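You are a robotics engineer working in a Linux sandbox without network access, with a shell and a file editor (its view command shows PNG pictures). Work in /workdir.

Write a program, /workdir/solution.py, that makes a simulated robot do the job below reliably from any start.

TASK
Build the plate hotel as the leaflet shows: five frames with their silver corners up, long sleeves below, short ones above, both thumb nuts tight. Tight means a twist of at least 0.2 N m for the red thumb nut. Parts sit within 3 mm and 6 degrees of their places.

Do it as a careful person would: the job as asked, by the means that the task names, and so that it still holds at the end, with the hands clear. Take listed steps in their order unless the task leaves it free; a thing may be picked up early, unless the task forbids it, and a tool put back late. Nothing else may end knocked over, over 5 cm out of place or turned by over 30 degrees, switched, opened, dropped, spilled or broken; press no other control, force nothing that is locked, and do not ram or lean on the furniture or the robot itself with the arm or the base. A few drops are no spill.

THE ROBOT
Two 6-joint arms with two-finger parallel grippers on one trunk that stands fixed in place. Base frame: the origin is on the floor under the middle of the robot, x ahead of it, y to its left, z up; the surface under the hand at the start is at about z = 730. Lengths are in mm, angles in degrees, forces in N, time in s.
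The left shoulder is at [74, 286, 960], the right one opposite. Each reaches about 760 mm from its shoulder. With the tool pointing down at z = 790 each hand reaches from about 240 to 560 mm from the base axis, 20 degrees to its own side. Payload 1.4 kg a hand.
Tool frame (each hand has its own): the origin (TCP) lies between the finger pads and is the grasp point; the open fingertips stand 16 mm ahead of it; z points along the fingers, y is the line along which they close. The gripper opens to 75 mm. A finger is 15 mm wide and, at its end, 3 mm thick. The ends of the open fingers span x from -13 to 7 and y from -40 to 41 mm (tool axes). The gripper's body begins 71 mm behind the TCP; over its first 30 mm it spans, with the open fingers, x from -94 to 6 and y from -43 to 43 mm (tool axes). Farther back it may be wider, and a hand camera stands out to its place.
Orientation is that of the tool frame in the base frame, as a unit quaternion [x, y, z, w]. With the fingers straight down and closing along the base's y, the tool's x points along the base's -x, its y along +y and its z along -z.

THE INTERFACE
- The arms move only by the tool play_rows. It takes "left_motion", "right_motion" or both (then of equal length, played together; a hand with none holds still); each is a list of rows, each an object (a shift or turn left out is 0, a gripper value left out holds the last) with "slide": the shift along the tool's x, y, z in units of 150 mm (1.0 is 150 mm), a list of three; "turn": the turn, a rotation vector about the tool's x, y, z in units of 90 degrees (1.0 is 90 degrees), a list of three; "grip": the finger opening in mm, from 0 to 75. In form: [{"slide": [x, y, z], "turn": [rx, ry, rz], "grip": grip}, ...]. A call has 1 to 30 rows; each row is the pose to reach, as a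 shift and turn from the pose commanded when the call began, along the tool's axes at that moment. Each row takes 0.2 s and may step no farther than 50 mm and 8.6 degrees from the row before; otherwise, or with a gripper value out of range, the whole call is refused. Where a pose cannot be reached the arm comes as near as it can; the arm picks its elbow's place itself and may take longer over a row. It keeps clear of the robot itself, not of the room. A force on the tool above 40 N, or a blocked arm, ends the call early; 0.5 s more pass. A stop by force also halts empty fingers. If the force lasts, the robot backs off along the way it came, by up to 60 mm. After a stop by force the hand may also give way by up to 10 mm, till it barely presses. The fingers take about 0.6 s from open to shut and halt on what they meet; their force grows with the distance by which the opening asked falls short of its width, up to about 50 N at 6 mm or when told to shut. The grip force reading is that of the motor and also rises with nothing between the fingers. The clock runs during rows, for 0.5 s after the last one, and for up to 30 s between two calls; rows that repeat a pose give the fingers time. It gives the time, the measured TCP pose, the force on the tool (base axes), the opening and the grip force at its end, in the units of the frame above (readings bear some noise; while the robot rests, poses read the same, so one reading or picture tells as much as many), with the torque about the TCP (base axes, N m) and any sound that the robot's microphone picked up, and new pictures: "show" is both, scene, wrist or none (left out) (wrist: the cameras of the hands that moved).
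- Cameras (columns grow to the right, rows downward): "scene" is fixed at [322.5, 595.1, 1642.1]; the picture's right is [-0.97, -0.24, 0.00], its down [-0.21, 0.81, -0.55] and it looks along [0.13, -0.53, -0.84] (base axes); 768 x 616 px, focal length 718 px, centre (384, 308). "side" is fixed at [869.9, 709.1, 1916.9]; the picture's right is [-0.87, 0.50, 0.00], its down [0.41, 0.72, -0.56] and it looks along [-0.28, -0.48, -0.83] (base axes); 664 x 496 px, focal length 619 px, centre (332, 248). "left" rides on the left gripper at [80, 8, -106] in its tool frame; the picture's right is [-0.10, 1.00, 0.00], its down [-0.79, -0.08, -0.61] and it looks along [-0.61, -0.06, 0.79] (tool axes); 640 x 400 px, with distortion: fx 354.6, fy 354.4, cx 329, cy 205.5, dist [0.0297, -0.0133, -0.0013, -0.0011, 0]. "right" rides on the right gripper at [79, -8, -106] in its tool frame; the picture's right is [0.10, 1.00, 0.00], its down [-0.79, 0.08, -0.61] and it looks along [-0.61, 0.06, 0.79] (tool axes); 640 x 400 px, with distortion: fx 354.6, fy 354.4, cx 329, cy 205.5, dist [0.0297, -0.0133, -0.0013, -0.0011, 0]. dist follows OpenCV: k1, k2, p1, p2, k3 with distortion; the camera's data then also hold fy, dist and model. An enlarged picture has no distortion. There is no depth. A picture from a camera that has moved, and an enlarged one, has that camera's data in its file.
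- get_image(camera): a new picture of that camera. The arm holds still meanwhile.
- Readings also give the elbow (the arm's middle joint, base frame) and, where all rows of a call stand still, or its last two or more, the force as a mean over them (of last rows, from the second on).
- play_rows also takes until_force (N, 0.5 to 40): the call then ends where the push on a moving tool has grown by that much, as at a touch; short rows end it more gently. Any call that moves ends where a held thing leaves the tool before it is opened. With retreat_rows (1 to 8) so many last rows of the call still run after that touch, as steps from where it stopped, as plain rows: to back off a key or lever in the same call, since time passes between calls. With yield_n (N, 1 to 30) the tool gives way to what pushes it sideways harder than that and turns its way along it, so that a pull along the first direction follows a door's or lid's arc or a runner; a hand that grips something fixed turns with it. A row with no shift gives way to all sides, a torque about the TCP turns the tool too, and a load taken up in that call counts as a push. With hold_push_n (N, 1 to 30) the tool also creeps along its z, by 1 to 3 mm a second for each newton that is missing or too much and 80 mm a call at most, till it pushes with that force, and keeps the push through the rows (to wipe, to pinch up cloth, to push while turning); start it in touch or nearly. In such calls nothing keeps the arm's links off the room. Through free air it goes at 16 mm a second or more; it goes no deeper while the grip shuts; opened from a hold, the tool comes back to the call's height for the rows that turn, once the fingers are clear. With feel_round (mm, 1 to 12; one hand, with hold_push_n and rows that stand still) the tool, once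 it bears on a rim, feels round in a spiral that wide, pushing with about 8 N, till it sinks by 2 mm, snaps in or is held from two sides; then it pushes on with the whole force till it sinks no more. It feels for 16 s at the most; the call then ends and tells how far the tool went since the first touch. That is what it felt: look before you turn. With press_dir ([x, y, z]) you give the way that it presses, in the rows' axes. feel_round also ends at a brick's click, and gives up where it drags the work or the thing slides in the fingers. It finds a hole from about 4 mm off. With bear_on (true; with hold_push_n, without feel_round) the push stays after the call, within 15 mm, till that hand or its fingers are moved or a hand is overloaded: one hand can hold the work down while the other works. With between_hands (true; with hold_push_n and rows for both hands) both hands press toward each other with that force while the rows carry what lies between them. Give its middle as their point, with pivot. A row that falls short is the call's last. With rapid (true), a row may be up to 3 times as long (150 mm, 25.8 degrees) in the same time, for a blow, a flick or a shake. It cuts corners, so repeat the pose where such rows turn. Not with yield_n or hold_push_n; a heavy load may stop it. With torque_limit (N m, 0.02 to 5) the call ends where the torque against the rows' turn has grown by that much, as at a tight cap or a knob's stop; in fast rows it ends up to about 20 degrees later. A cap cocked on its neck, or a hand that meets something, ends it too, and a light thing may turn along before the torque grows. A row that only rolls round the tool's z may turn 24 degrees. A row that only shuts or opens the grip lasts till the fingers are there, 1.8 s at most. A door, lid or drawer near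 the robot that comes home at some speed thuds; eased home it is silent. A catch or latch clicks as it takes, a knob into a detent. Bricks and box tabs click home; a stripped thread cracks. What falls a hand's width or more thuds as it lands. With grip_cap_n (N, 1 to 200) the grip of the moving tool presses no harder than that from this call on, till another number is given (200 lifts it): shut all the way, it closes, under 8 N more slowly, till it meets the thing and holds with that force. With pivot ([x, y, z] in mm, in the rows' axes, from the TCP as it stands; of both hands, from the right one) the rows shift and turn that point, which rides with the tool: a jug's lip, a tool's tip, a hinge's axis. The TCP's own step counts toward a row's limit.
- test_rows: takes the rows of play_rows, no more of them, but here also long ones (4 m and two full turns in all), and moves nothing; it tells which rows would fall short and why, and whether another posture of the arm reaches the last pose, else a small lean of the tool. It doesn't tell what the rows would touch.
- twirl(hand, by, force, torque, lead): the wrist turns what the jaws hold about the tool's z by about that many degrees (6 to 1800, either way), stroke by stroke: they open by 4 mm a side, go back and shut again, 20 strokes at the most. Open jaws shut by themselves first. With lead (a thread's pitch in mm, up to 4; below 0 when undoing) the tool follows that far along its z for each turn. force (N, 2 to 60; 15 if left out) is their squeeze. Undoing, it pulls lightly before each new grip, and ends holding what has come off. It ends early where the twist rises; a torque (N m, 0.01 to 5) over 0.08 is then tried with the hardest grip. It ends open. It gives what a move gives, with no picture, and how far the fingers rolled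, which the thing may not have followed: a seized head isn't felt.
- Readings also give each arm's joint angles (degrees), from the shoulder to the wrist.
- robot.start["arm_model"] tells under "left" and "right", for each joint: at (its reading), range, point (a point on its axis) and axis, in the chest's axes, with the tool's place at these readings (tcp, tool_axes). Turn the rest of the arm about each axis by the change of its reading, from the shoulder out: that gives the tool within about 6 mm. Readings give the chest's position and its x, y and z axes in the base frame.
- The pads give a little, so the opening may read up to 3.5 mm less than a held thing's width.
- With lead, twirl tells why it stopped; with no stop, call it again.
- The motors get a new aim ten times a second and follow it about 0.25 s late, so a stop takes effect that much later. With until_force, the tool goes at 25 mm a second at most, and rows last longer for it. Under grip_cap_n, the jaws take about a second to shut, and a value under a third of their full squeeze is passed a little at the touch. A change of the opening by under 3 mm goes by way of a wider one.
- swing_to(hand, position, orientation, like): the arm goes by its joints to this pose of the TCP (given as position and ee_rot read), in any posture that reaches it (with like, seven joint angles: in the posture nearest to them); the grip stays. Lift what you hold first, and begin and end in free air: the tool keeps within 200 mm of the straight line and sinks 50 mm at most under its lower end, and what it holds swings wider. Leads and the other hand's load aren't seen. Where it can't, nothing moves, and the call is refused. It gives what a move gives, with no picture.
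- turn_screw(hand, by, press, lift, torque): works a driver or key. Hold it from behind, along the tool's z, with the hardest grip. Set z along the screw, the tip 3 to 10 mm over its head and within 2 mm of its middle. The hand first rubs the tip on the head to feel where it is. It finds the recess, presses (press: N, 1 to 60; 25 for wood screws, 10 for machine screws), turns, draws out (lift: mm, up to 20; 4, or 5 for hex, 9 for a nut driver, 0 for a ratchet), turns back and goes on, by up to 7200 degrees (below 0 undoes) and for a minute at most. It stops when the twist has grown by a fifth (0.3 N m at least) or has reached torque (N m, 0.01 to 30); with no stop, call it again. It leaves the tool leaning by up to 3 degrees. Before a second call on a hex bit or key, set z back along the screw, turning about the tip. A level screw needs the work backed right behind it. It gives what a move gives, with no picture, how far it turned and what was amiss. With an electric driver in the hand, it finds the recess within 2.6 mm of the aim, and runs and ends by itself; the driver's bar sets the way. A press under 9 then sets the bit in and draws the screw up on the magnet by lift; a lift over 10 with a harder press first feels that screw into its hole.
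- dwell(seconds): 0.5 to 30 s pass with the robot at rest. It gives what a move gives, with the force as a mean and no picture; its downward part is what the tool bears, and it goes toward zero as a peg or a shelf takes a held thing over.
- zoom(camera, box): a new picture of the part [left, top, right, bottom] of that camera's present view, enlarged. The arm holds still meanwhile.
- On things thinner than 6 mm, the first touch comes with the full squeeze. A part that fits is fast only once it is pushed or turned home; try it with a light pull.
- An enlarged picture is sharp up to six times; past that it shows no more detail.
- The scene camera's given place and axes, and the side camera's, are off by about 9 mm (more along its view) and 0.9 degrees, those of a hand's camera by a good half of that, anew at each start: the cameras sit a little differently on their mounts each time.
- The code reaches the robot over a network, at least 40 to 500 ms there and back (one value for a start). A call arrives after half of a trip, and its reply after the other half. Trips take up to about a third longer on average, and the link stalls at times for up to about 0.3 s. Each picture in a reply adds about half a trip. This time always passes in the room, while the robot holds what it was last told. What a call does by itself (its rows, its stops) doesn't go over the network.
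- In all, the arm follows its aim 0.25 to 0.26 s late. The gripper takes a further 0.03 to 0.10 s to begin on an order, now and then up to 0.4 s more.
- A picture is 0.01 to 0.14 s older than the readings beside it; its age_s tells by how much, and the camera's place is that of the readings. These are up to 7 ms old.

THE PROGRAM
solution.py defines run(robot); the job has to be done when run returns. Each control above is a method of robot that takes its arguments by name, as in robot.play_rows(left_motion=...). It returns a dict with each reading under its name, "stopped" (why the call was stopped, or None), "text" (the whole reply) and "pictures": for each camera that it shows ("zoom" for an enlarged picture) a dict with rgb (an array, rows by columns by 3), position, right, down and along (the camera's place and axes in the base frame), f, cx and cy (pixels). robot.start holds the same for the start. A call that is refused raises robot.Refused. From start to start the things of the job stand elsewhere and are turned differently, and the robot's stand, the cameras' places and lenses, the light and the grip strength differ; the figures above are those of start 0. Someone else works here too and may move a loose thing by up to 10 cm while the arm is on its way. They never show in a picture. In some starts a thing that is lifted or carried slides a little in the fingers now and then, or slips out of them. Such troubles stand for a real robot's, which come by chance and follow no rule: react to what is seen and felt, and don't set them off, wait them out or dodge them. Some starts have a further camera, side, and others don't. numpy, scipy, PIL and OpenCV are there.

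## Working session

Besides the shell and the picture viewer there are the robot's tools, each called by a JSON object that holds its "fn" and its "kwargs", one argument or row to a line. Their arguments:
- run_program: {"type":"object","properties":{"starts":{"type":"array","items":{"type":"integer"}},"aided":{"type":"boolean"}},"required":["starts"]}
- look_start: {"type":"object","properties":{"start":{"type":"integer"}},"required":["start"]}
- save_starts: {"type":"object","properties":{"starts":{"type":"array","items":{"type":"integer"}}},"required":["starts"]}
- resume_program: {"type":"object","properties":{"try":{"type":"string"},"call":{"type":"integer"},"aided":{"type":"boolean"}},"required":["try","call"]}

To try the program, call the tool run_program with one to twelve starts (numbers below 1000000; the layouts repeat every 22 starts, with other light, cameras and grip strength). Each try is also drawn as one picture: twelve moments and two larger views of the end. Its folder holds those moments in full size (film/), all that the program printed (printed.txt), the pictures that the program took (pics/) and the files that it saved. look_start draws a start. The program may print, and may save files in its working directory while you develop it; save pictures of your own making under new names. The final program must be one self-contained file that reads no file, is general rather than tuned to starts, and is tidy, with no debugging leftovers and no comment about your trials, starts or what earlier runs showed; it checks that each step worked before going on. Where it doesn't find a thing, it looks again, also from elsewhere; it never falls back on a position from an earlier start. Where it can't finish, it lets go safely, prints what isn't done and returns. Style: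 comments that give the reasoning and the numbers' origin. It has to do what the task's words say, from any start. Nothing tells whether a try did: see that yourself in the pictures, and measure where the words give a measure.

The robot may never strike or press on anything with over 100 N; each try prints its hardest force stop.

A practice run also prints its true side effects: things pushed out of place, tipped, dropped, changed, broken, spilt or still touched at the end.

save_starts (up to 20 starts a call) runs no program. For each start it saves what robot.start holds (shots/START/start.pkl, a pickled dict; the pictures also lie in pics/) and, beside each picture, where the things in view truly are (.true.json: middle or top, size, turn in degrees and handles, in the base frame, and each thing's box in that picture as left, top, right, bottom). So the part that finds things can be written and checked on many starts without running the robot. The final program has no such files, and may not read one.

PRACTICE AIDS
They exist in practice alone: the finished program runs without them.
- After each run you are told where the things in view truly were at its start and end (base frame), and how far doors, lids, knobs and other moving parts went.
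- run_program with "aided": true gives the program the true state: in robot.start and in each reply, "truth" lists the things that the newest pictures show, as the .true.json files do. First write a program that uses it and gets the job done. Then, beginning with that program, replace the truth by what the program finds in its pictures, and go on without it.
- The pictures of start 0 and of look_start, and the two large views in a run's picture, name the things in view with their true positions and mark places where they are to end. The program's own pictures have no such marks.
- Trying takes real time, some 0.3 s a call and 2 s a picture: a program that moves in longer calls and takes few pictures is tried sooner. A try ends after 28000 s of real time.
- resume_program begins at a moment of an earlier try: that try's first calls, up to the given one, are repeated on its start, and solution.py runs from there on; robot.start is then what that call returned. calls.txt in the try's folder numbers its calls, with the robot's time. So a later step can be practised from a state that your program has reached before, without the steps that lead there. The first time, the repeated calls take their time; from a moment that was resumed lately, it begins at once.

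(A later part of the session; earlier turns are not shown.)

```bash
cd /workdir; cat dev/m5.py dev/m4.py
```

```text
# ---------------------------------------------------------------- finding things

CELL = 3.5
GROUND = np.stack(np.meshgrid(np.arange(170, 920, CELL), np.arange(-640, 600, CELL), TABLE + 7, indexing='ij'), -1)[:, :, 0]
# The peg plate lies across the table, right in front of the robot.
PLATE_AREA = (GROUND[..., 0] > 230) & (GROUND[..., 0] < 560) & (abs(GROUND[..., 1]) < 180)


@lru_cache(None)
def stencils(kind):
    """Yaws, and for each a flat part from above: weights that sum to 1 where it is dark, to -1 next to that."""
    shape, steps = SHAPES[kind], np.arange(-38, 39) * CELL
    X = np.stack(np.meshgrid(steps, steps, shape.height, indexing='ij'), -1)[:, :, 0]
    yaws, out = np.arange(84, 97, 2) * DEG if kind == 'plate' else np.arange(24) * np.pi / 24, []
    for yaw in yaws:
        d = shape.distance(X @ about(2, yaw))
        dark, light = d == 0, (d > 3) & (d < 18)
        if kind == 'plate':
            dark = (d > 0) & (d < CELL)
            light = (d < 14) & ~dark
        out.append(np.float32(dark / dark.sum() - light / light.sum()))
    return yaws, out


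def flat_guesses(view, eye, hidden, kind):
    """Poses at which the picture, laid onto the table, looks like a flat part of this kind."""
    X = apply(inv(eye), GROUND)
    uv = view.px(X)
    known = view.inside(uv) & (X[..., 2] > 50) & (sample(np.float32(hidden), uv) == 0)
    if known.sum() < 500:
        return []
    level = sample(view.mix('dark'), uv)
    level = np.uint8(np.where(known, level, np.percentile(level[known], 60)))
    if kind == 'plate':
        # It is hardly lighter than the table, but a thin dark seam runs round it.
        like = np.clip(cv2.morphologyEx(level, cv2.MORPH_BLACKHAT, np.ones((5, 5))) / (level + 1.) / .1, 0, 1)
    else:
        table = cv2.blur(cv2.dilate(cv2.medianBlur(level, 7), np.ones((41, 41))), (41, 41))
        like = np.clip((.75 - level / (table + 1.)) / .25, 0, 1) - .5
    yaws, masks = stencils(kind)
    scores = np.array([cv2.filter2D(np.float32(like * known), -1, mask) for mask in masks])
    best = scores.max(0)
    likely = (best > .25) & PLATE_AREA if kind == 'plate' else best > .55
    peaks = sorted(np.argwhere(likely & (best == cv2.dilate(best, np.ones((17, 17))))), key=lambda p: -best[tuple(p)])
    return [flat(*GROUND[i, j, :2], yaws[scores[:, i, j].argmax()]) for i, j in peaks[:6]]


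def blobs(view, colour):
    """Convex outlines of the patches of a colour; the picture's median counts as white."""
    rgb = view.mix('steel') + 10
    r, g, b = np.log(rgb / np.median(rgb[::4, ::4], (0, 1))).transpose(2, 0, 1)
    mask = {'blue': (b - r > .35) & (b - g > .17), 'yellow': (g - b > .27) & (r - g < .7 * (g - b)) & (r - g > .03),
            'red': (r - g > .35) & (g - b < .3)}[colour]
    patches = cv2.findContours(np.uint8(mask), cv2.RETR_EXTERNAL, cv2.CHAIN_APPROX_NONE)[0]
    return [np.float32(cv2.convexHull(p)[:, 0]) for p in patches if cv2.contourArea(p) > 25]


def barrel_guesses(view, eye, hidden, kind, floor):
    """Poses, standing or lying, that explain the patches of a small part's colour."""
    shape, found = SHAPES[kind], []
    # A sleeve is alike at both ends; a nut may also lie the other way round, or on its head.
    turns = np.r_[[np.eye(3)], about(2, np.arange(12) * np.pi / 12) @ about(1, np.pi / 2)]
    turns = np.r_[turns, turns @ about(0, np.pi)] if kind == 'nut' else turns
    for blob in blobs(view, shape.colour):
        moments = cv2.moments(blob)
        middle = np.array([moments['m10'], moments['m01']]) / moments['m00']
        ray, options = eye[:3, :3] @ view.ray(middle), []
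        if ray[2] > -.2 or hidden[int(middle[1]), int(middle[0])] or not view.inside(blob, 2).all():
            continue
        for R in turns:
            rise = shape.height / 2 if abs(R[2, 2]) > .5 else shape.radius
            at = lambda z: eye[:3, 3] + ray * (z + rise - eye[2, 3]) / ray[2]
            T = pose(at(floor(at(TABLE + 3))) - shape.height / 2 * R[:, 2], R)
            drawn = cv2.convexHull(np.float32(view.px(apply(inv(eye) @ T, np.concatenate(shape.hulls)))))
            common = cv2.intersectConvexConvex(drawn, blob)[0]
            # Most parts stand, so standing wins a near tie.
            options.append((common / (cv2.contourArea(drawn) + moments['m00'] - common) + .03 * (R[2, 2] > .5), T))
        overlap, T = max(options, key=lambda o: o[0])
        if overlap > .6:
            found.append(T)
    return found


KIT = {'base': 1, 'frame': 5, 'long': 4, 'short': 4, 'nut': 2}
SINGLE = ('plate', 'base')


class World(Belief):
    """The belief, kept in step with what pictures show: parts turn up, move and vanish."""

    def __init__(self, arms):
        super().__init__(arms)
        self.fallen = set()

    def middle(self, part):
        return apply(self.where(part), [0, 0, part.shape.height / 2])

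    def lose(self, part):
        self.forget(part)
        self.fallen.add(part.kind)

    def missing(self):
        """The kinds of which fewer are known than there should be."""
        return [kind for kind, count in {'plate': 1, **KIT}.items() if sum(p.kind == kind for p in self.parts) < count]

    def room(self):
        """The peg plate's place, by which the table and all around it are known; None till it is found."""
        plates = self.loose('plate')
        return flat(*self.where(plates[0])[:2, 3], wrap(yaw_of(self.where(plates[0])) + np.pi / 2, np.pi)) if plates else None

    def on_table(self, p, margin=0.):
        """The table as measured from the peg plate, less the corner in which the leaflet stands."""
        x, y, _ = np.moveaxis(apply(inv(self.room()), p), -1, 0)
        return (x > margin - 125) & (abs(y) < 490 - margin) & (x < np.where(y > -130 - margin, 335, 500) - margin)

    def floor(self, p):
        """Height of what lies under a point: the table, or the top of a flat thing."""
        return max([TABLE] + [TABLE + part.shape.height for part in self.loose(*SINGLE)
                              if (abs(apply(inv(self.where(part)), p)[:2]) < part.shape.bounds[:2, 1]).all()])

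    def survey(self, view):
        """Measure all parts in a view, and look for new ones.  Gives the parts that it showed."""
        eye, seen = self.where(view), []
        # Large near parts go first: they set the camera's pose right for the small ones.
        for part in sorted(self.parts, key=lambda p: (p.shape.colour != 'dark', norm(self.middle(p) - eye[:3, 3]))):
            if part.holder is None or part.holder in SIGN:
                fit = self.see(view, part)
                if fit.taken:
                    seen.append(part)
                    part.votes = min(part.votes + 1, 2)
                elif fit.share > .6 and seen and part.holder is None:
                    part.votes = max(part.votes - 1, 0)
        for kind in ('plate', *KIT):
            if kind not in SINGLE or not any(p in seen or p.votes == 2 for p in self.loose(kind)):
                seen += self.discover(view, kind, seen)
        self.parts = [p for p in self.parts if p.votes > 0 or p.kind in SINGLE]
        return seen

    def discover(self, view, kind, seen):
        """Add the parts of a kind that a view shows besides those seen; each replaces what was thought to be there."""
        eye, found, small = self.where(view), [], isinstance(SHAPES[kind], Barrel)
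        known = [p for p in self.parts if p.kind != 'plate' and (p in seen or p.holder is not None)]
        hidden = np.isfinite(self.depths(view, [p for p in known if p.shape.colour == SHAPES[kind].colour]))
        # A part that has fallen may have come to rest on another, higher and aslant.
        up, tilt = (6, 4) if kind in self.fallen else (1.5, 1.5) if small else (.1, .05)

        def replaced(old, T):
            if old in known + found or old.kind in SINGLE:
                return old.kind == kind and kind in SINGLE
            return isinstance(old.shape, Barrel) == small and norm(self.middle(old) - T[:3, 3]) < (20 if small else 70)

        for T in barrel_guesses(view, eye, hidden, kind, self.floor) if small else flat_guesses(view, eye, hidden, kind):
            if self.room() is not None and not self.on_table(T[:3, 3], -25):
                continue
            part, before = Part(kind), self.parts
            self.parts = [old for old in before if not replaced(old, T)]
            self.put(part, T, (40, up, 10, tilt))
            if not self.see(view, part, .72, self.doubt(part, 4, max(up, 1), 4, max(tilt, 1))).taken:
                self.parts = before
            elif kind in SINGLE:
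                self.restack(part)
                return [part]
            else:
                found.append(part)
        return found

    def restack(self, base):
        """What was stacked on a base that has been found anew goes with it, each part on the rod that it was on."""
        for part in self.stack() if base.kind == 'base' else ():
            if self.where(base)[:3, 0] @ self.where(part.holder)[:3, 0] < 0:
                part.rest = pose(R=about(2, np.pi)) @ part.rest
            part.holder = base

    def stack(self):
        return [p for p in self.parts if isinstance(p.holder, Part)]

    def turned_over(self, view, part):
        """Whether a view fits a part clearly better the other way up; if so, that is believed from now on."""
        T, hidden = self.relation(view, part)[0], self.cover(view, part)
        over = pose([0, 0, part.shape.bounds[2, 1]], about(0, np.pi))
        same, other = (Fit(view, part.shape, T @ turn, self.doubt(part, 3, 1.5, 2, 1.5), hidden, True).good
                       for turn in (np.eye(4), over))
        say('  way up', part.kind, same, other)  # DEV
        if other > same + .06:
            self.put(part, self.where(part) @ over, (5, 2, 2, 2))
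        return other > same + .06


# ---------------------------------------------------------------- moving and looking

def paced(side, path, stride):
    """Rows along a path of joint angles: one for each stride in mm, shorter ones at both ends."""
    fine = np.concatenate([np.linspace(a, b, 12, endpoint=False) for a, b in zip(path, path[1:])] + [path[-1:]])
    change = np.diff(fk(side, fine), axis=0)
    # A turn of the hand or of a joint counts as the way of a point 250 mm off its axis.
    turn = np.maximum(norm(norm(change[:, :3, :3])) / np.sqrt(2), abs(np.diff(fine, axis=0)).max(1))
    way = np.r_[0, np.cumsum(np.maximum(norm(change[:, :3, 3]), 250 * turn))]
    shares = np.r_[.6, np.ones(int(way[-1] / stride)), .45, .15]
    return np.stack([np.interp(way[-1] * np.cumsum(shares) / shares.sum(), way, q) for q in fine.T], -1)


class Rig:
    """The robot with what is believed of it: moves to true poses and takes pictures."""

    def __init__(self, robot):
        self.robot, self.reply = robot, robot.start
        if restore(self): return  # DEV
        self.arms = {side: Arm(side, robot.start) for side in SIGN}
        self.world = Planner(self.arms)
        self.views = {name: View(name, picture) for name, picture in robot.start['pictures'].items()}
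        for side, arm in self.arms.items():
            self.world.mounts[side] = inv(arm.read_pose) @ self.views[side].given

    def note(self, reply):
        self.reply = reply
        for arm in self.arms.values():
            arm.read(reply)

    def take_charge(self, side):
        """Swing to where the hand is: that is the one move after which its command is known for certain."""
        arm = self.arms[side]
        q = np.clip(arm.q + arm.lead(arm.q), LOW, HIGH)
        T = fk(side, q)
        try:
            self.note(self.robot.swing_to(hand=side, position=T[:3, 3].tolist(), like=self.reply[side + '_joint angles'],
                                          orientation=Rotation.from_matrix(T[:3, :3]).as_quat().tolist()))
        except self.robot.Refused:
            say('swing refused', side)  # DEV
            return
        arm.command, arm.way, arm.astray = q, np.zeros(6), bool(self.reply['stopped'])

    def send(self, tracks, grip=None, **options):
        """Play tracks of joint commands, of equal length; grip is an opening for all hands that take part."""
        tracks = {side: np.clip(track, LOW, HIGH) for side, track in tracks.items()}
        tracks = subdivided(tracks, {side: self.arms[side].command for side in tracks})
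        grip = {} if grip is None else {'grip': float(grip)}
        for i in range(0, max(map(len, tracks.values())), 30):
            rows = {s + '_motion': rows_for(s, self.arms[s].command, t[i:i + 30], grip) for s, t in tracks.items()}
            self.note(self.robot.play_rows(**rows, **options))
            for side, track in tracks.items():
                self.arms[side].command = track[i:i + 30][-1]
                self.arms[side].astray |= 'short by' in self.reply['text']
            log(self)  # DEV
            if self.reply['stopped']:
                # A stop sets the commands of both arms to about where they are.
                for arm in self.arms.values():
                    arm.command, arm.astray = arm.q, True
                raise Mishap(self.reply['stopped'])
        for arm in self.arms.values():
            arm.pass_to(arm.q)

    def follow(self, paths, grip=None, free=True, **options):
        """Lead arms along paths of true joint angles.  In free air they have to arrive."""
        tracks = {}
        for side, path in paths.items():
            tracks[side] = self.arms[side].commands([q - self.world.slack(side, q) for q in np.r_[path, path[-1:]]])
        self.send(tracks, grip, **options)
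        for side in paths if free else ():
            arm = self.arms[side]
            if abs(arm.strain()).max() > 4 * DEG:
                arm.astray = True
                say('held up', arm.strain() / DEG)  # DEV
                raise Mishap('the %s arm is held up' % side)

    def go(self, side, T, stride=30., **options):
        """Move a hand along the straight line to a pose."""
        q, room = ik(side, blend(self.world.where(side), T, 6))
        if room.min() < 0:
            raise Mishap('the %s hand cannot reach so far' % side)
        self.follow({side: paced(side, np.r_[[self.world.joints(side)], q], stride)}, **options)

    def rise(self, side, height, stride):
        """Lift a hand straight up, by as much of this height as its reach allows."""
        poses = shifted(self.world.where(side), np.outer(np.linspace(0, height, 12), UP))
        self.go(side, poses[np.argmax(np.r_[ik(side, poses[1:])[1] < 2, True])], stride, free=False)

    def together(self, poses, stride, **options):
        """Move both hands in step through equally many poses."""
        paths = {side: np.r_[[self.world.joints(side)], ik(side, T)[0]] for side, T in poses.items()}
        rows = max(len(paced(side, path, stride)) for side, path in paths.items())
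        t = np.interp(np.arange(1, rows + 1), [0, rows - 1, rows], [0, 1 - .3 / rows, 1])
        self.follow({side: np.stack([np.interp(t, np.linspace(0, 1, len(q)), q) for q in path.T], -1)
                     for side, path in paths.items()}, **options)

    def travel(self, side, q, **options):
        """Move an arm to a posture, round all that is in the way."""
        if abs(q - self.world.joints(side)).max() > 2 * DEG or options:
            if self.arms[side].astray:
                self.take_charge(side)
            self.follow({side: paced(side, self.world.route(side, q), 36.)}, **options)

    def grip(self, sides, opening, **options):
        self.send({side: [self.arms[side].command] for side in sides}, opening, **options)

    def grips(self, side, width):
        """The pads give by up to 3.5 mm."""
        return -4.5 < self.arms[side].opening - width < 2

    def shut(self, sides, width, force=200):
        """Close on things of this width, and tell whether they are held.  Fingers that start late get more time."""
        for _ in range(3):
            self.grip(sides, 0, grip_cap_n=force)
            if all(self.arms[side].opening < width + 1 for side in sides):
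                break
        return all(self.grips(side, width) for side in sides)

    def nudge(self, side, step):
        """Turn some joints a little.  The others get a command in the middle of their friction, and so stay."""
        arm, way, rows = self.arms[side], np.sign(step), 1 + int(abs(step).max() / (.35 * DEG))
        first = arm.q + arm.lead(arm.q) + way * (arm.friction(arm.q) + LASH * (1 - way * arm.play))
        arm.way, arm.moved = np.where(way != 0, way, arm.way), way != 0
        self.send({side: [first + step * (k + 1) / rows for k in range(rows)]})

    def trim(self, side, goal, points, tolerance, tries, weights=(1, 1, .4)):
        """Bring points of the tool to where they lie at the goal pose; gives what is left, in mm.

        Each joint that moves errs by about 0.15 degrees, so the fewest and lightest joints do it."""
        arm, owed = self.arms[side], np.zeros(6)
        for attempt in range(tries + 1):
            T = self.world.where(side)
            here = apply(T, points)
            miss = (apply(goal, points) - here) * weights
            turn = T[:3, :3] @ untwist(inv(T) @ goal)[3:]
            say('   trim', (miss / weights).ravel(), turn / DEG)  # DEV
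            if norm(miss).max() < tolerance or attempt == tries:
                return norm(miss).max()
            places, axes = chain(side, arm.q)[1:]
            A = np.concatenate([(np.cross(axes, p - places) * weights).T for p in here] + [30 * axes.T])
            b, options = np.r_[miss.ravel(), 30 * turn], []
            for used in np.array(list(np.ndindex((2,) * 6)))[1:]:
                step = used * np.linalg.solve((A * used).T @ (A * used) + 15 ** 2 * np.eye(6), (A * used).T @ b)
                risk = norm(A.T) * used * np.where(np.sign(step) == arm.way, .14, .2) * DEG
                options.append((norm(A @ step - b) ** 2 + risk @ risk, step))
            # A joint that stuck gets the last step on top.
            step, before = min(options, key=lambda o: o[0])[1], arm.q
            step = step + owed * (owed * step > 0)
            self.nudge(side, step)
            owed = step * (abs(arm.q - before) < .3 * abs(step))

    def sink(self, side, depth):
        """Lower a hand by its shoulder alone: at the height of the rod tips that is straight down.

        What is missing then is added twice more, which presses with some 3 N each time."""
        arm, height = self.arms[side], lambda: apply(self.world.where(side), PAD)[2]
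        places, axes = chain(side, arm.q)[1:]
        down = np.eye(6)[1] / -np.cross(axes[1], self.world.where(side)[:3, 3] - places[1])[2]
        goal = height() - depth
        self.nudge(side, depth * down)
        for _ in range(2):
            say('   sink short', height() - goal, arm.lag() / DEG)  # DEV
            if height() > goal + 3:
                self.send({side: arm.command + np.outer([.3, .6, 1], min(height() - goal, 9) * down)})

    def view_of(self, camera, picture):
        view = View(camera, picture)
        if camera in SIGN:
            # A hand camera's data tell the arm's pose more finely, and more lately, than the readings.
            arm = self.arms[camera]
            arm.q = ik(camera, view.given @ inv(self.world.mounts[camera]))[0]
            arm.pass_to(arm.q)
        return view

    def look(self, camera):
        reply = self.robot.get_image(camera=camera)
        TRUTH[:] = reply.get('truth') or []  # DEV
        return self.view_of(camera, reply['pictures'][camera])

    def zoom(self, camera, points, margin):
        """Enlarge the part of a camera's view that shows these points of the room, with a margin in mm."""
        view = self.views[camera]
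        X = apply(inv(self.world.where(view)), points)
        uv, pad = view.px(X), margin * view.f[0] / max(X[:, 2].min(), 50)
        half = np.clip(((np.ptp(uv, axis=0) / 2 + pad) / view.size).max(), 1 / 12, .5) * view.size
        middle = np.clip((uv.min(0) + uv.max(0)) / 2, half, view.size - half)
        box = [int(v) for v in np.r_[middle - half, middle + half]]
        return self.view_of(camera, self.robot.zoom(camera=camera, box=box)['pictures']['zoom'])
```

```bash
cd /workdir; sed -n 1,250p dev/m6.py
```

```text
# ---------------------------------------------------------------- planning

class Mishap(Exception):
    """A step did not go as planned."""


OTHER = {'left': 'right', 'right': 'left'}
# Gaps are told apart up to FAR.  PAD is the middle of the pads' tips in the tool frame, HOVER the
# height above a grasp from which the hand takes its last look and at which it clears standing sleeves.
FAR, PAD, HOVER = 30., np.array([-2.5, 0, 12.]), 55.
# A rod would roll out from between the very tips, so it is held farther in.
PALM = np.array([-7., 0, 4.])
# The room that the finished hotel takes up, and the room round it in which nothing is set down.
TOWER, YARD = (Slab('dark', [(-102 - m, 102 + m, -52 - m, 52 + m, 0, 218)], [], 8) for m in (0, 23))
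# A stacked frame together with the space under it, which no hand is to enter.
STOREY = Slab('dark', [(-68, 68, -47, 47, -40, 12), (-99, 99, -15.5, 15.5, -40, 12)], SILVER_CORNERS, 8)


def beads(a, b, n, radius):
    return np.c_[np.linspace(a, b, n), np.full(n, radius)]


@lru_cache(None)
def hand_balls(side):
    """Balls (x, y, z, radius) in the tool frame that cover the shut hand, and the way in which each opens."""
    finger = np.concatenate([beads((6 - r, y, z), (x + r, y, z), 4, r) for z, x, y, r in (
        (14.5, -10, 1.5, 2.5), (9, -14, 2, 3), (3, -20, 2.5, 3.5), (-4, -26, 3.5, 4.5), (-13, -34, 5, 6),
        (-24, -43, 8, 8), (-38, -55, 11, 11), (-56, -75, 14, 14))])
    y = 9 * SIGN[side]
    body = np.concatenate([beads((x, -30, -86), (x, 30, -86), 4, 19) for x in (-9, -32, -56, -79)] + [
        beads((0, -38, -63), (0, 38, -63), 6, 10), beads((-44, 0, -115), (-44, 0, -175), 3, 37),
        beads((5, y, -122), (70, y, -122), 7, 10), [(92, y, -122, 18)]])
    opens = np.outer(np.repeat([.5, -.5, 0], [len(finger), len(finger), len(body)]), [0, 1, 0, 0])
    return np.r_[finger, finger * [1, -1, 1, 1], body], opens


def balls(side, q, opening, held=np.zeros((0, 3))):
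    """The balls of a hand, the points that it holds, and its arm, for an array of postures."""
    T, places, axes = chain(side, q)
    shut, opens = hand_balls(side)
    own = np.r_[shut + opens * opening, np.c_[held, np.full(len(held), 2)]]
    own = np.dstack([own[:, :3] @ T[:, :3, :3].transpose(0, 2, 1) + T[:, None, :3, 3], np.tile(own[:, 3], (len(q), 1))])
    shoulder, elbow, knuckle, wrist = places[:, 1:5].transpose(1, 0, 2)
    links = ((shoulder + elbow) / 2, elbow, 3, 38), (elbow, knuckle, 7, 42), (knuckle, wrist - 70 * axes[:, 4], 3, 40)
    return np.hstack([own] + [np.dstack([np.linspace(a, b, n, axis=1), np.full((len(q), n), r)]) for a, b, n, r in links])


def spread(points, poses):
    """Points as balls, at each of an array of poses."""
    X = points @ poses[:, :3, :3].transpose(0, 2, 1) + poses[:, None, :3, 3]
    return np.dstack([X, np.zeros(X.shape[:2])])


class Cloud:
    """Balls as an obstacle."""

    def __init__(self, cloud):
        self.centres, self.radii = cloud[:, :3], cloud[:, 3]
        self.bounds = np.stack([(self.centres.T - self.radii).min(1), (self.centres.T + self.radii).max(1)], -1)

    def distance(self, X):
        return (norm(X[:, None] - self.centres) - self.radii).min(1)


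def gap(cloud, shape, T=np.eye(4)):
    """For each row of balls, its least distance from a shape at T."""
    extent = apply(T, corners(*shape.bounds.ravel()))
    reach = cloud[..., 3:] + FAR
    row, column = np.nonzero(((cloud[..., :3] + reach > extent.min(0)) & (cloud[..., :3] - reach < extent.max(0))).all(-1))
    out, near = np.full(len(cloud), FAR), cloud[row, column]
    np.minimum.at(out, row, shape.distance(apply(inv(T), near[:, :3])) - near[:, 3])
    return out


def holding(p, azimuth, tilt):
    """The tool pose that has its pads at p."""
    return tool(p, azimuth, tilt) @ pose(-PAD)


def bearing(side, p):
    """Distance and direction of a place from a shoulder."""
    d = np.asarray(p)[..., :2] - root(side)[:2]
    return norm(d), np.arctan2(d[..., 1], d[..., 0])


def sweep(start, goal, turn):
    """Poses on the way along the table from one place to another, with this turn on the way."""
    t = np.linspace(0, 1, 9)
    return pose(start[:3, 3] + np.outer(t, (goal - start)[:3, 3]), about(2, yaw_of(start) + t * turn))


class Haul:
    """How a hand holds one of the rods to drag the base.  A rod is round, so the hand need not turn with it."""

    def __init__(self, side, end, height, tilt, aside):
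        self.side, self.pad, self.tilt, self.aside = side, np.array([end * SPAN, 0, height, 1]), tilt * DEG, aside * DEG

    def poses(self, way, back=0.):
        """Tool poses for poses of the base; with `back`, so many mm before the rod."""
        pads = (way @ self.pad)[..., :3]
        azimuth = bearing(self.side, pads)[1] + self.aside
        return tool(pads - back * about(2, azimuth)[..., 0] + back / 3 * UP, azimuth, self.tilt) @ pose(-PALM)


class Grasp:
    """The tool's pose in a part's frame when it holds it (`held`), and when it comes to take it."""

    def __init__(self, pad, azimuth, tilt, width, threads, cost=0., askew=0):
        self.held, self.coming = (holding(pad, a * DEG, tilt * DEG) for a in (azimuth, azimuth + askew))
        self.width, self.opening = width, width + 18 + abs(askew) / 3
        self.tilt, self.threads, self.cost = tilt * DEG, threads, cost


def pitch_of(T):
    """How a part at T rests, as its turn about its own y: 0 upright, 90 or 270 lying, 180 on its head."""
    return round(np.arctan2(-T[2, 0], T[2, 2]) / (90 * DEG)) % 4 * 90


@lru_cache(None)
def grasps(kind, side, pitch):
    """A tilted hand reaches farther and can follow a part farther down its rod, but its camera hangs lower."""
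    if kind == 'frame':
        # Across an ear and the short bar behind it, a frame can't droop and the rod passes between the
        # fingers.  The other grasps only serve to fetch it; one that comes askew turns the frame as it shuts.
        spots = [((75.5, 0, 11), 47, a) for a in (-90, 90)] + [
            ((x, y, z), width, a) for x, y, z, width in ((-38, 39, 10, 16), (0, 39, 10, 16), (38, 39, 10, 16), (86, 0, 8, 31))
            for a in (0, 180)]
        return [Grasp(pad, azimuth, tilt, width, azimuth == -90 * SIGN[side] and not askew,
                      abs(tilt - 38) / 3 + abs(askew) + (width != 47) * abs(pad[0]) / 4, askew)
                for pad, width, azimuth in spots for tilt in (22, 28, 34, 40, 45, 50) for askew in (0, -16, 16)
                if (tilt > 40 or not askew) and pitch == 0]
    width, height = 2 * SHAPES[kind].radius, {'long': 28, 'short': 15, 'nut': 13}[kind]
    if pitch == 0:
        # At the very end of its reach the hand takes a sleeve by its top, with the very tips.
        return [Grasp((0, 0, height), 0, tilt, width, True, abs(tilt - 37) / 2) for tilt in (15, 22, 28, 33, 38, 44, 50, 56)] + [
            Grasp((-2, 0, SHAPES[kind].height - 4), 0, tilt, width, False, tilt / 2) for tilt in (54, 58, 61)]
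    if kind != 'nut':
        return [Grasp((0, 0, height), 0, tilt, width, tilt <= 100, abs(tilt - 75) / 3) for tilt in range(60, 141, 10)]
    # At the table a hand can tilt from -38 to 55 degrees, which is just enough to give a nut a quarter turn.
    return [Grasp((0, 0, 5.5 if pitch == 180 else 11.5), 0, pitch + tilt, width, False) for tilt in (-38, -35, 0, 30, 52, 55)]


class Hold:
    """One way to take a part that stands at `stance`: its cost, the arm's balls, the parts in the way."""

    def __init__(self, part, side, grasp, stance, cost, cloud):
        self.part, self.side, self.grasp, self.stance, self.cost, self.cloud = part, side, grasp, stance, cost, cloud
        self.pose, self.blockers, self.shut_in = stance @ grasp.coming, [], False

    def resembles(self, other):
        apart = self.pose - other.pose
        return self.side == other.side and norm(apart[:3, 3]) < 25 and abs(apart[:3, :3]).max() < .2

    def can_rest(self, pitch):
        """Whether the hand's tilt allows it to set the part down at this pitch."""
        return pitch == pitch_of(self.stance) or -39 * DEG < wrap(self.grasp.tilt - pitch * DEG) < 56 * DEG


class Planner(World):
    """Chooses grasps, places, viewpoints and ways by reach and by clearance."""

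    def __init__(self, arms):
        super().__init__(arms)
        self.failed_holds, self.failed_views, self.site = [], [], None

    @contextmanager
    def supposing(self, part, T):
        """Plan for a while as if a loose part were at T."""
        was, part.rest = part.rest, T @ inv(twist(self.x[self.slots[part]]))
        try:
            yield
        finally:
            part.rest = was

    def base(self):
        return self.loose('base')[0]

    def held(self, side):
        return next((p for p in self.parts if p.holder == side), None)

    def solid(self, part):
        """A part as an obstacle: a shape and its pose."""
        return STOREY if part.kind == 'frame' and part in self.stack() else part.shape, self.where(part)

    def end(self, side):
        """Each arm serves the rod on its own side; this is the way to that rod along the base's x."""
        return np.sign(self.where(self.base())[1, 0]) * SIGN[side]

    def threaded(self, side):
        return [p for p in self.stack() if p.rest[0, 3] * self.end(side) > -9]

    def top(self, side):
        """How high the base and what is stacked on it reach at a side's rod."""
        return SHAPES['base'].height + sum(p.shape.height for p in self.threaded(side))

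    def due(self):
        """The sides whose rods are ready for the next part."""
        return [side for side in SIGN if self.top(side) <= self.top(OTHER[side])]

    def seat(self, kind, side, foot, azimuth=0.):
        """A part's pose on a side's rod, its foot so high above the table, held from this azimuth."""
        T = self.where(self.base()) @ pose([0, 0, foot], about(2, (self.end(side) < 0) * np.pi))
        return T if kind == 'frame' else pose(apply(T, [SPAN, 0, 0]), about(2, np.asarray(azimuth, float)))

    def postures(self, side, T):
        """Joint angles for tool poses, and a cost that grows toward the ends of reach and is endless beyond."""
        q, room = ik(side, T)
        read = q - self.x[self.slots[side, 'zero']]
        spare = np.minimum(read - LOW, HIGH - read).min(-1) / DEG
        cost = 60 / np.maximum(room, 1) + 40 / np.maximum(spare, 1) + 8 * q[..., 4] ** 2
        return q, np.where((room > 2.5) & (spare > 4) & (abs(q[..., 4]) < 75 * DEG), cost, np.inf)

    def cloud(self, side, q):
        """Balls of an arm with what it now holds."""
        part = self.held(side)
        held = [] if part is None else [apply(inv(self.where(side)) @ self.where(part), part.shape.skin)]
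        return balls(side, q, self.arms[side].opening, *held)

    def room_gap(self, cloud, leaflet=True):
        """Distance from the table, from the trunk, and from the walls and the leaflet as they stand about the peg plate.

        The leaflet leans back from somewhere beyond 295 mm.  A part that lies farther off shows that it isn't there."""
        gaps = [cloud[..., 2] - TABLE, box_distance(cloud[..., :3], TRUNK) - 12]
        if self.room() is not None:
            x, y, z = apply(inv(self.room()), cloud[..., :3]).transpose(2, 0, 1)
            gaps += [515 - abs(y), np.maximum(295 + z / 5 - x, -90 - y)][:1 + leaflet]
        return np.minimum((np.min(gaps, 0) - cloud[..., 3]).min(1), FAR)

    def clearance(self, cloud, but=(), arm=None):
        """Distance from the room, from all parts that no hand holds, and from an arm as it stands."""
        gaps = [gap(cloud, *self.solid(p)) for p in self.parts if p.holder not in SIGN and p not in but]
        if arm:
            gaps.append(gap(cloud, Cloud(self.cloud(arm, self.joints(arm)[None])[0] + [0, 0, 0, 12])))
        return np.min([self.room_gap(cloud)] + gaps, 0)

    def route(self, side, goal):
        """The shortest clear way to a posture, by a raised and drawn-in posture near each end."""
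        ends, stops = np.array([self.joints(side), goal]), []
        clear = lambda q: self.clearance(self.cloud(side, q), arm=OTHER[side])
        moves = np.array(np.meshgrid([0, -50, -110, -190], [0, -70, 70], [0, 40, 90, 160, 250])).reshape(3, -1).T
        for q in ends:
            vias = pose(moves @ about(2, q[0]).T) @ fk(side, q)
            vias, cost = self.postures(side, np.r_[vias[1:], tool(vias[:, :3, 3], q[0], 25 * DEG)])
            vias = vias[np.isfinite(cost)]
            stops.append(np.r_[[q], vias[clear(vias) > 12]])
        least, tips = clear(ends), fk(side, ends)[:, :3, 3]

        @lru_cache(None)
```

```bash
cd /workdir; sed -n 250,490p dev/m6.py
```

```text
        @lru_cache(None)
        def shortfall(a, b):
            """The way should keep 22 mm clear, except near its ends, where it must only not come closer."""
            q = paced(side, np.array([a, b]), 14.)
            wanted = (least - 2 + .25 * norm(fk(side, q)[:, None, :3, 3] - tips)).min(1).clip(None, 22)
            return ((wanted - clear(q)) / wanted.clip(4)).max()

        paths = np.stack(np.broadcast_arrays(ends[0], stops[0][:, None], stops[1], goal), 2).reshape(-1, 4, 6)
        paths = paths[norm(np.diff(paths, axis=1) * [2, 2, 1.5, 1, 1, .7]).sum(1).argsort()[:2500]]
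        for leeway in (0, .4, .8):
            for path in paths:
                if all(shortfall(tuple(path[i]), tuple(path[i + 1])) <= leeway for i in (0, 2, 1)):
                    return path
        raise Mishap('there is no clear way for the %s arm' % side)

    def stances(self, part, side):
        """The poses that a part may be taken to stand at, as it looks alike in all of them."""
        T, middle = self.where(part), self.middle(part)
        if part.kind == 'frame':
            return T @ pose(R=about(2, np.array([0, np.pi])))
        if abs(T[2, 2]) < .7:
            turn = about(2, np.arctan2(T[1, 2], T[0, 2])) @ about(1, np.pi / 2)
            turns = np.array([turn, turn @ about(2 if part.kind == 'nut' else 0, np.pi)])
        else:
            turns = about(2, bearing(side, middle)[1] + np.arange(-105, 106, 15) * DEG) @ about(1, np.pi * (T[2, 2] < 0))
        return pose(middle - part.shape.height / 2 * turns[..., 2], turns)

    def holds(self, part):
        """All ways in which a hand can reach a loose part without meeting anything fixed."""
        out = []
        for side in SIGN:
            every = self.stances(part, side)
            for pitch in set(map(pitch_of, every)):
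                stances = every[[pitch_of(T) == pitch for T in every]]
                for grasp in grasps(part.kind, side, pitch):
                    q, cost = self.postures(side, np.array([stances, pose(HOVER * UP) @ stances]) @ grasp.coming)
                    for i in np.flatnonzero(np.isfinite(cost.sum(0))):
                        out.append(Hold(part, side, grasp, stances[i], grasp.cost + cost[:, i].max(),
                                        balls(side, q[:, i], grasp.opening).reshape(-1, 4)))
        if not out:
            return []
        cloud = np.array([hold.cloud for hold in out])
        fixed = np.minimum(self.room_gap(cloud, leaflet=False), gap(cloud, part.shape, self.where(part)) + 3)
        for other in self.parts:
            if other is not part and other.holder not in SIGN:
                gaps = gap(cloud, *self.solid(other))
                if other.kind == 'plate':
                    fixed = np.minimum(fixed, gaps)
                for i in np.flatnonzero(gaps < 12):
                    out[i].cost += 12 - max(gaps[i], 0)
                    if other.kind == 'base' or other.holder is not None:
                        out[i].shut_in |= gaps[i] < 8
                    elif gaps[i] < 3 and other.kind != 'plate':
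                        out[i].blockers.append(other)
        for hold, least in zip(out, fixed):
            hold.cost += 2 * max(5 - least, 0) + 100 * len(hold.blockers) + 40 * sum(map(hold.resembles, self.failed_holds))
        return sorted((hold for hold, least in zip(out, fixed) if least > .5), key=lambda hold: hold.cost)

    def threading(self, kind, side, held, width):
        """The cost of putting a part that is held so on a side's rod, and the azimuth to do it from."""
        azimuths = bearing(side, self.seat('nut', side, 0)[:3, 3])[1] + np.array([0, -12, 12]) * DEG
        seats = np.array([self.seat(kind, side, ROD_TOP + h, a) for a in azimuths for h in (24, -10)])
        q, cost = self.postures(side, seats @ held)
        cost = cost.reshape(-1, 2).max(1) + np.where(self.clearance(balls(side, q[1::2], width + 16)) > 0, 0, np.inf)
        return cost.min(), azimuths[cost.argmin()]

    def stroke(self, side, held):
        """The azimuths between which a hand can turn a nut on its rod, the anticlockwise one first."""
        azimuths = bearing(side, self.seat('nut', side, 0)[:3, 3])[1] + np.arange(-75, 76, 5) * DEG
        q, cost = self.postures(side, self.seat('nut', side, ROD_TOP - 5, azimuths) @ held)
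        nuts = [p for p in self.stack() if p.kind == 'nut']
        bad = (cost > 25) | (self.clearance(balls(side, q, 44), but=nuts) < 4)
        first, last = (np.argmax(np.r_[half[1:], True]) for half in (bad[15:], bad[15::-1]))
        return azimuths[15 + first], azimuths[15 - last]

    def depth(self, side, held, kind, azimuth, opening):
        """The least height of its foot to which a hand can follow a part down its rod."""
        feet = np.linspace(ROD_TOP - 10, self.top(side) + .5, 30)
        q, cost = self.postures(side, np.array([self.seat(kind, side, foot, azimuth) for foot in feet]) @ held)
        bad = np.isinf(cost) | (self.clearance(balls(side, q, opening)) < 3)
        return feet[np.argmax(np.r_[bad[1:], True])]

    def best_hold(self, part, side):
        """The cheapest way for a side to take a part and thread it, with its cost."""
        known, best = {}, (np.inf, None)
        for hold in self.holds(part):
            if hold.side == side and hold.grasp.threads and not hold.shut_in and hold.cost < best[0]:
                if hold.grasp not in known:
                    known[hold.grasp] = self.threading(part.kind, side, hold.grasp.held, hold.grasp.width)[0]
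                best = min(best, (hold.cost + known[hold.grasp], hold), key=lambda option: option[0])
        return best

    def fetching(self, part):
        """The ways to take a part only to put it elsewhere."""
        return [hold for hold in self.holds(part) if not hold.shut_in]

    def handy(self, part, sides):
        """Whether one of the sides can take a part and thread it, or any hand can stand a lying nut up."""
        if part.kind == 'nut' and self.where(part)[2, 2] < .7:
            return any(hold.can_rest(0) and hold.cost < 60 for hold in self.fetching(part))
        return min(self.best_hold(part, side)[0] for side in sides) < 90

    def spot(self, hold, pitch, sides, keep):
        """A free place at which this hold can set its part down at a pitch, and at which it is handy for the sides.

        `keep` lists further shapes, with their poses, that it has to stay clear of."""
        part, side, lying = hold.part, hold.side, pitch % 180
        rise = part.shape.radius if lying else part.shape.height / 2
        grid = np.stack(np.meshgrid(np.arange(220, 640, 20.), np.arange(-480, 481, 20.), TABLE + rise), -1).reshape(-1, 3)
        poses = pose(grid[self.on_table(grid, 25), None], about(2, np.arange(24) * 15 * DEG) @ about(1, pitch * DEG))
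        poses = poses.reshape(-1, 4, 4) @ pose(-part.shape.height / 2 * UP)
        q, cost = self.postures(side, poses @ hold.grasp.held)
        cost += self.postures(side, pose(HOVER * UP) @ poses @ hold.grasp.held)[1] / 4
        # A part is easiest to take some 420 mm from the shoulder, a frame across the arm, a lying sleeve along it.
        for served in sides:
            distance, direction = bearing(served, poses[:, :3, 3])
            axis = poses[:, :2, 2 if lying else 1]
            askew = abs(wrap(np.arctan2(axis[:, 1], axis[:, 0]) - direction, np.pi)) / DEG
            cost += (abs(distance - 420) / 5 + askew / 3 * bool(lying or part.kind == 'frame')) / len(sides)
        cost += norm(poses[:, :3, 3] - hold.stance[:3, 3]) / 40
        poses, q, cost = (a[np.isfinite(cost)] for a in (poses, q, cost))
        skin = spread(part.shape.skin, poses)
        others = keep + [(p.shape, self.where(p)) for p in self.parts if p.holder is None and p is not part]
        free = np.min([gap(skin, *other) for other in others], 0)
        cost += (FAR - free) + np.where((free > 14) & self.on_table(skin[..., :3], 15).all(1), 0, np.inf)
        order = np.argsort(cost)[:min(np.isfinite(cost).sum(), 600)]
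        order = order[self.clearance(balls(side, q[order], hold.grasp.opening), but=[part]) > .5]
        # Places that differ little from one that has been tried are passed over.
        tried, axis = [], 0 if part.kind == 'frame' else 2
        for T in poses[order]:
            if len(tried) < 30 and not any(norm((T - old)[:3, 3]) < 25 and norm((T - old)[:3, axis]) < .3 for old in tried):
                with self.supposing(part, T), self.supposing(self.base(), self.site):
                    if self.handy(part, sides):
                        return T
                tried.append(T)
        return None

    def station(self):
        """The way along which to drag the base, with the hands' hauls, and the parts to fetch away before that.

        Where the base may stay there are no hauls."""
        start, room = self.where(self.base()), self.room()
        goals = [flat(room[0, 3] + x, y, yaw * DEG)
                 for x in (115, 145, 180) for y in range(-120, 121, 30) for yaw in (72, 90, 108)]
        turns = [(T, wrap(yaw_of(T) + half - yaw_of(start))) for T in goals for half in (0, np.pi)]
        ways = np.array([sweep(start, start, 0)] + [sweep(start, T, turn) for T, turn in turns if abs(turn) < 115 * DEG])
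        cost, chores = np.zeros(len(ways)), [[] for _ in ways]
        for i, T in enumerate(ways[:, -1]):
            rods = sorted(apply(T, [(end * SPAN, 0, 0) for end in BOTH]), key=lambda p: -p[1])
            # Beyond 560 mm from its shoulder a hand has no room to turn a nut; it takes frames square to the base.
            far = max(bearing(side, rod)[0] for side, rod in zip(SIGN, rods))
            askew = abs(wrap(yaw_of(T) - np.pi / 2, np.pi)) / DEG
            cost[i] = max(far - 500, 0) + 2 * askew + 300 * (far > 565 or askew > 20)
        cost[1:] += 110 + 40 * len(self.stack()) + norm(ways[1:, -1] - start)[:, :3].sum(1) / 20
        for part in self.loose('plate', 'frame', 'long', 'short', 'nut'):
            gaps = TOWER.distance(spread(apply(self.where(part), part.shape.skin), inv(ways.reshape(-1, 4, 4)))[..., :3])
            gaps = gaps.min(1).reshape(len(ways), -1)
            swept = gaps.min(1) < np.minimum(10, gaps[:, 0] - 2)
            if part.kind == 'plate':
                cost[swept] = np.inf
                continue
            holds = self.holds(part)
            now = min([hold.cost for hold in holds if not hold.shut_in], default=np.inf)
            cloud = np.array([hold.cloud for hold in holds[::len(holds) // 40 + 1]])
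            for i in np.flatnonzero(np.isfinite(cost)):
                if swept[i] or holds and gap(cloud, TOWER, ways[i, -1]).max() < 10:
                    cost[i] += min(20 + now / 2, 900)
                    chores[i].append((now, part))
        for i in cost.argsort()[:np.isfinite(cost).sum()]:
            first = [part for now, part in sorted(chores[i], key=lambda chore: chore[0]) if now < np.inf]
            hauls = self.hauls(ways[i], first) if i else None
            if hauls or i == 0:
                say('station', i, ways[i, -1, :2, 3], yaw_of(ways[i, -1]) / DEG, cost[i], 'best', cost.min(), 'stay', cost[0], [(p.kind, self.where(p)[:2, 3].round(), round(c, 0)) for c, p in chores[i]])  # DEV
                self.site = ways[i, -1]
                return ways[i], hauls, first

    def hauls(self, way, but):
        """How both hands can drag the base along a way, once the parts `but` are gone; None if they can't.

        The lower they hold the rods the less the base tips, but the nearer the cameras come to the table."""
        options, own = {side: [] for side in SIGN}, [self.base()] + self.stack()
        heights = [h for h in (90, 110, 135, 165, 195) if h > max(map(self.top, SIGN)) + 25]
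        for side in SIGN:
            for height, tilt, aside in product(heights, (42, 50, 58, 64), (-20, 0, 20)):
                haul = Haul(side, np.sign(way[-1, 1, 0]) * SIGN[side], height, tilt, aside)
                q, cost = self.postures(side, np.r_[haul.poses(way[:1], 45), haul.poses(way), haul.poses(way[-1:], 45)])
                if np.isfinite(cost).all():
                    cloud = balls(side, q, 40)
                    if min(gap(c[None], SHAPES['base'], T)[0] for c, T in zip(cloud[1:], way)) > 5:
                        spare = self.clearance(cloud, but + own).min()
                        options[side].append((cost.max() + height / 4 + 3 * max(15 - spare, 0), haul, cloud, spare))
        pairs = product(*([option for option in options[side] if option[3] > 6] for side in SIGN))
        for a, b in sorted(pairs, key=lambda pair: pair[0][0] + pair[1][0])[:150]:
            if all(gap(x[None], Cloud(y))[0] > 20 for x, y in zip(a[2], b[2])):
                return a[1], b[1]
        return None

    def viewpoint(self, side, points, busy):
        """A posture from which a side's camera sees the points well, across the line of the other, busy hand."""
        aim, worker = points.mean(0), self.cloud(OTHER[side], busy[None])[0]
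        azimuth, rise, distance, pitch, aside = (a.ravel() for a in np.meshgrid(
            np.arange(24) * 15 * DEG, np.array([18, 30, 44]) * DEG, [240, 300, 370], np.array([16, 28]) * DEG,
            np.array([-18, 0, 18]) * DEG))
        # The camera looks 38 degrees off the fingers, which fill the far half of its picture.
        eyes = aim - distance[:, None] * tool(aim, azimuth, np.pi / 2 - rise)[:, :3, 2]
        T = tool(eyes, azimuth + aside, np.pi / 2 - rise - pitch) @ pose(-self.mounts[side][:3, 3])
        q, cost = self.postures(side, T)
        line = fk(OTHER[side], busy)[:3, :3] @ [0, 1, 0]
        cost += distance / 12 + rise / DEG / 4 + 15 * abs(aside) - 40 * (about(2, azimuth)[:, :, 0] @ line) ** 2
        q, cost, T, eyes = (a[np.isfinite(cost)] for a in (q, cost, T, eyes))
        cloud = balls(side, q, 75)
        cost += np.where(np.minimum(self.clearance(cloud), gap(cloud, Cloud(worker + [0, 0, 0, 20]))) > 25, 0, np.inf)
        shown = self.views_of(side, T, points) & ~self.behind(eyes, points, worker[worker[:, 3] > 2])
        cost += 80 * (1 - shown.mean(1)) + 30 * sum(norm(eyes - eye) < 90 for eye in self.failed_views)
        if not np.isfinite(cost).any():
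            raise Mishap('the %s hand finds no place to look from' % side)
        return q[cost.argmin()]

    def distrust(self, side):
        """Have later viewpoints keep away from where a hand's camera is now."""
        self.failed_views.append(apply(self.where(side), self.mounts[side][:3, 3]))

    def views_of(self, side, T, points):
        """Which points a hand's camera has in its picture from each tool pose; it sees 42 by 29 degrees to each side."""
        X = spread(points, inv(T @ self.mounts[side]))
        return (abs(X[..., :2]) < X[..., 2:3] * [.8, .5]).all(-1)

    @staticmethod
    def behind(eyes, points, cloud):
        """Which points the balls hide from each eye."""
        rays = (points - eyes[:, None])[:, :, None]
        to = (cloud[:, :3] - eyes[:, None])[:, None]
        t = np.clip((rays * to).sum(-1) / (rays * rays).sum(-1), 0, 1)
        return (norm(to - t[..., None] * rays) < cloud[:, 3]).any(-1)
```

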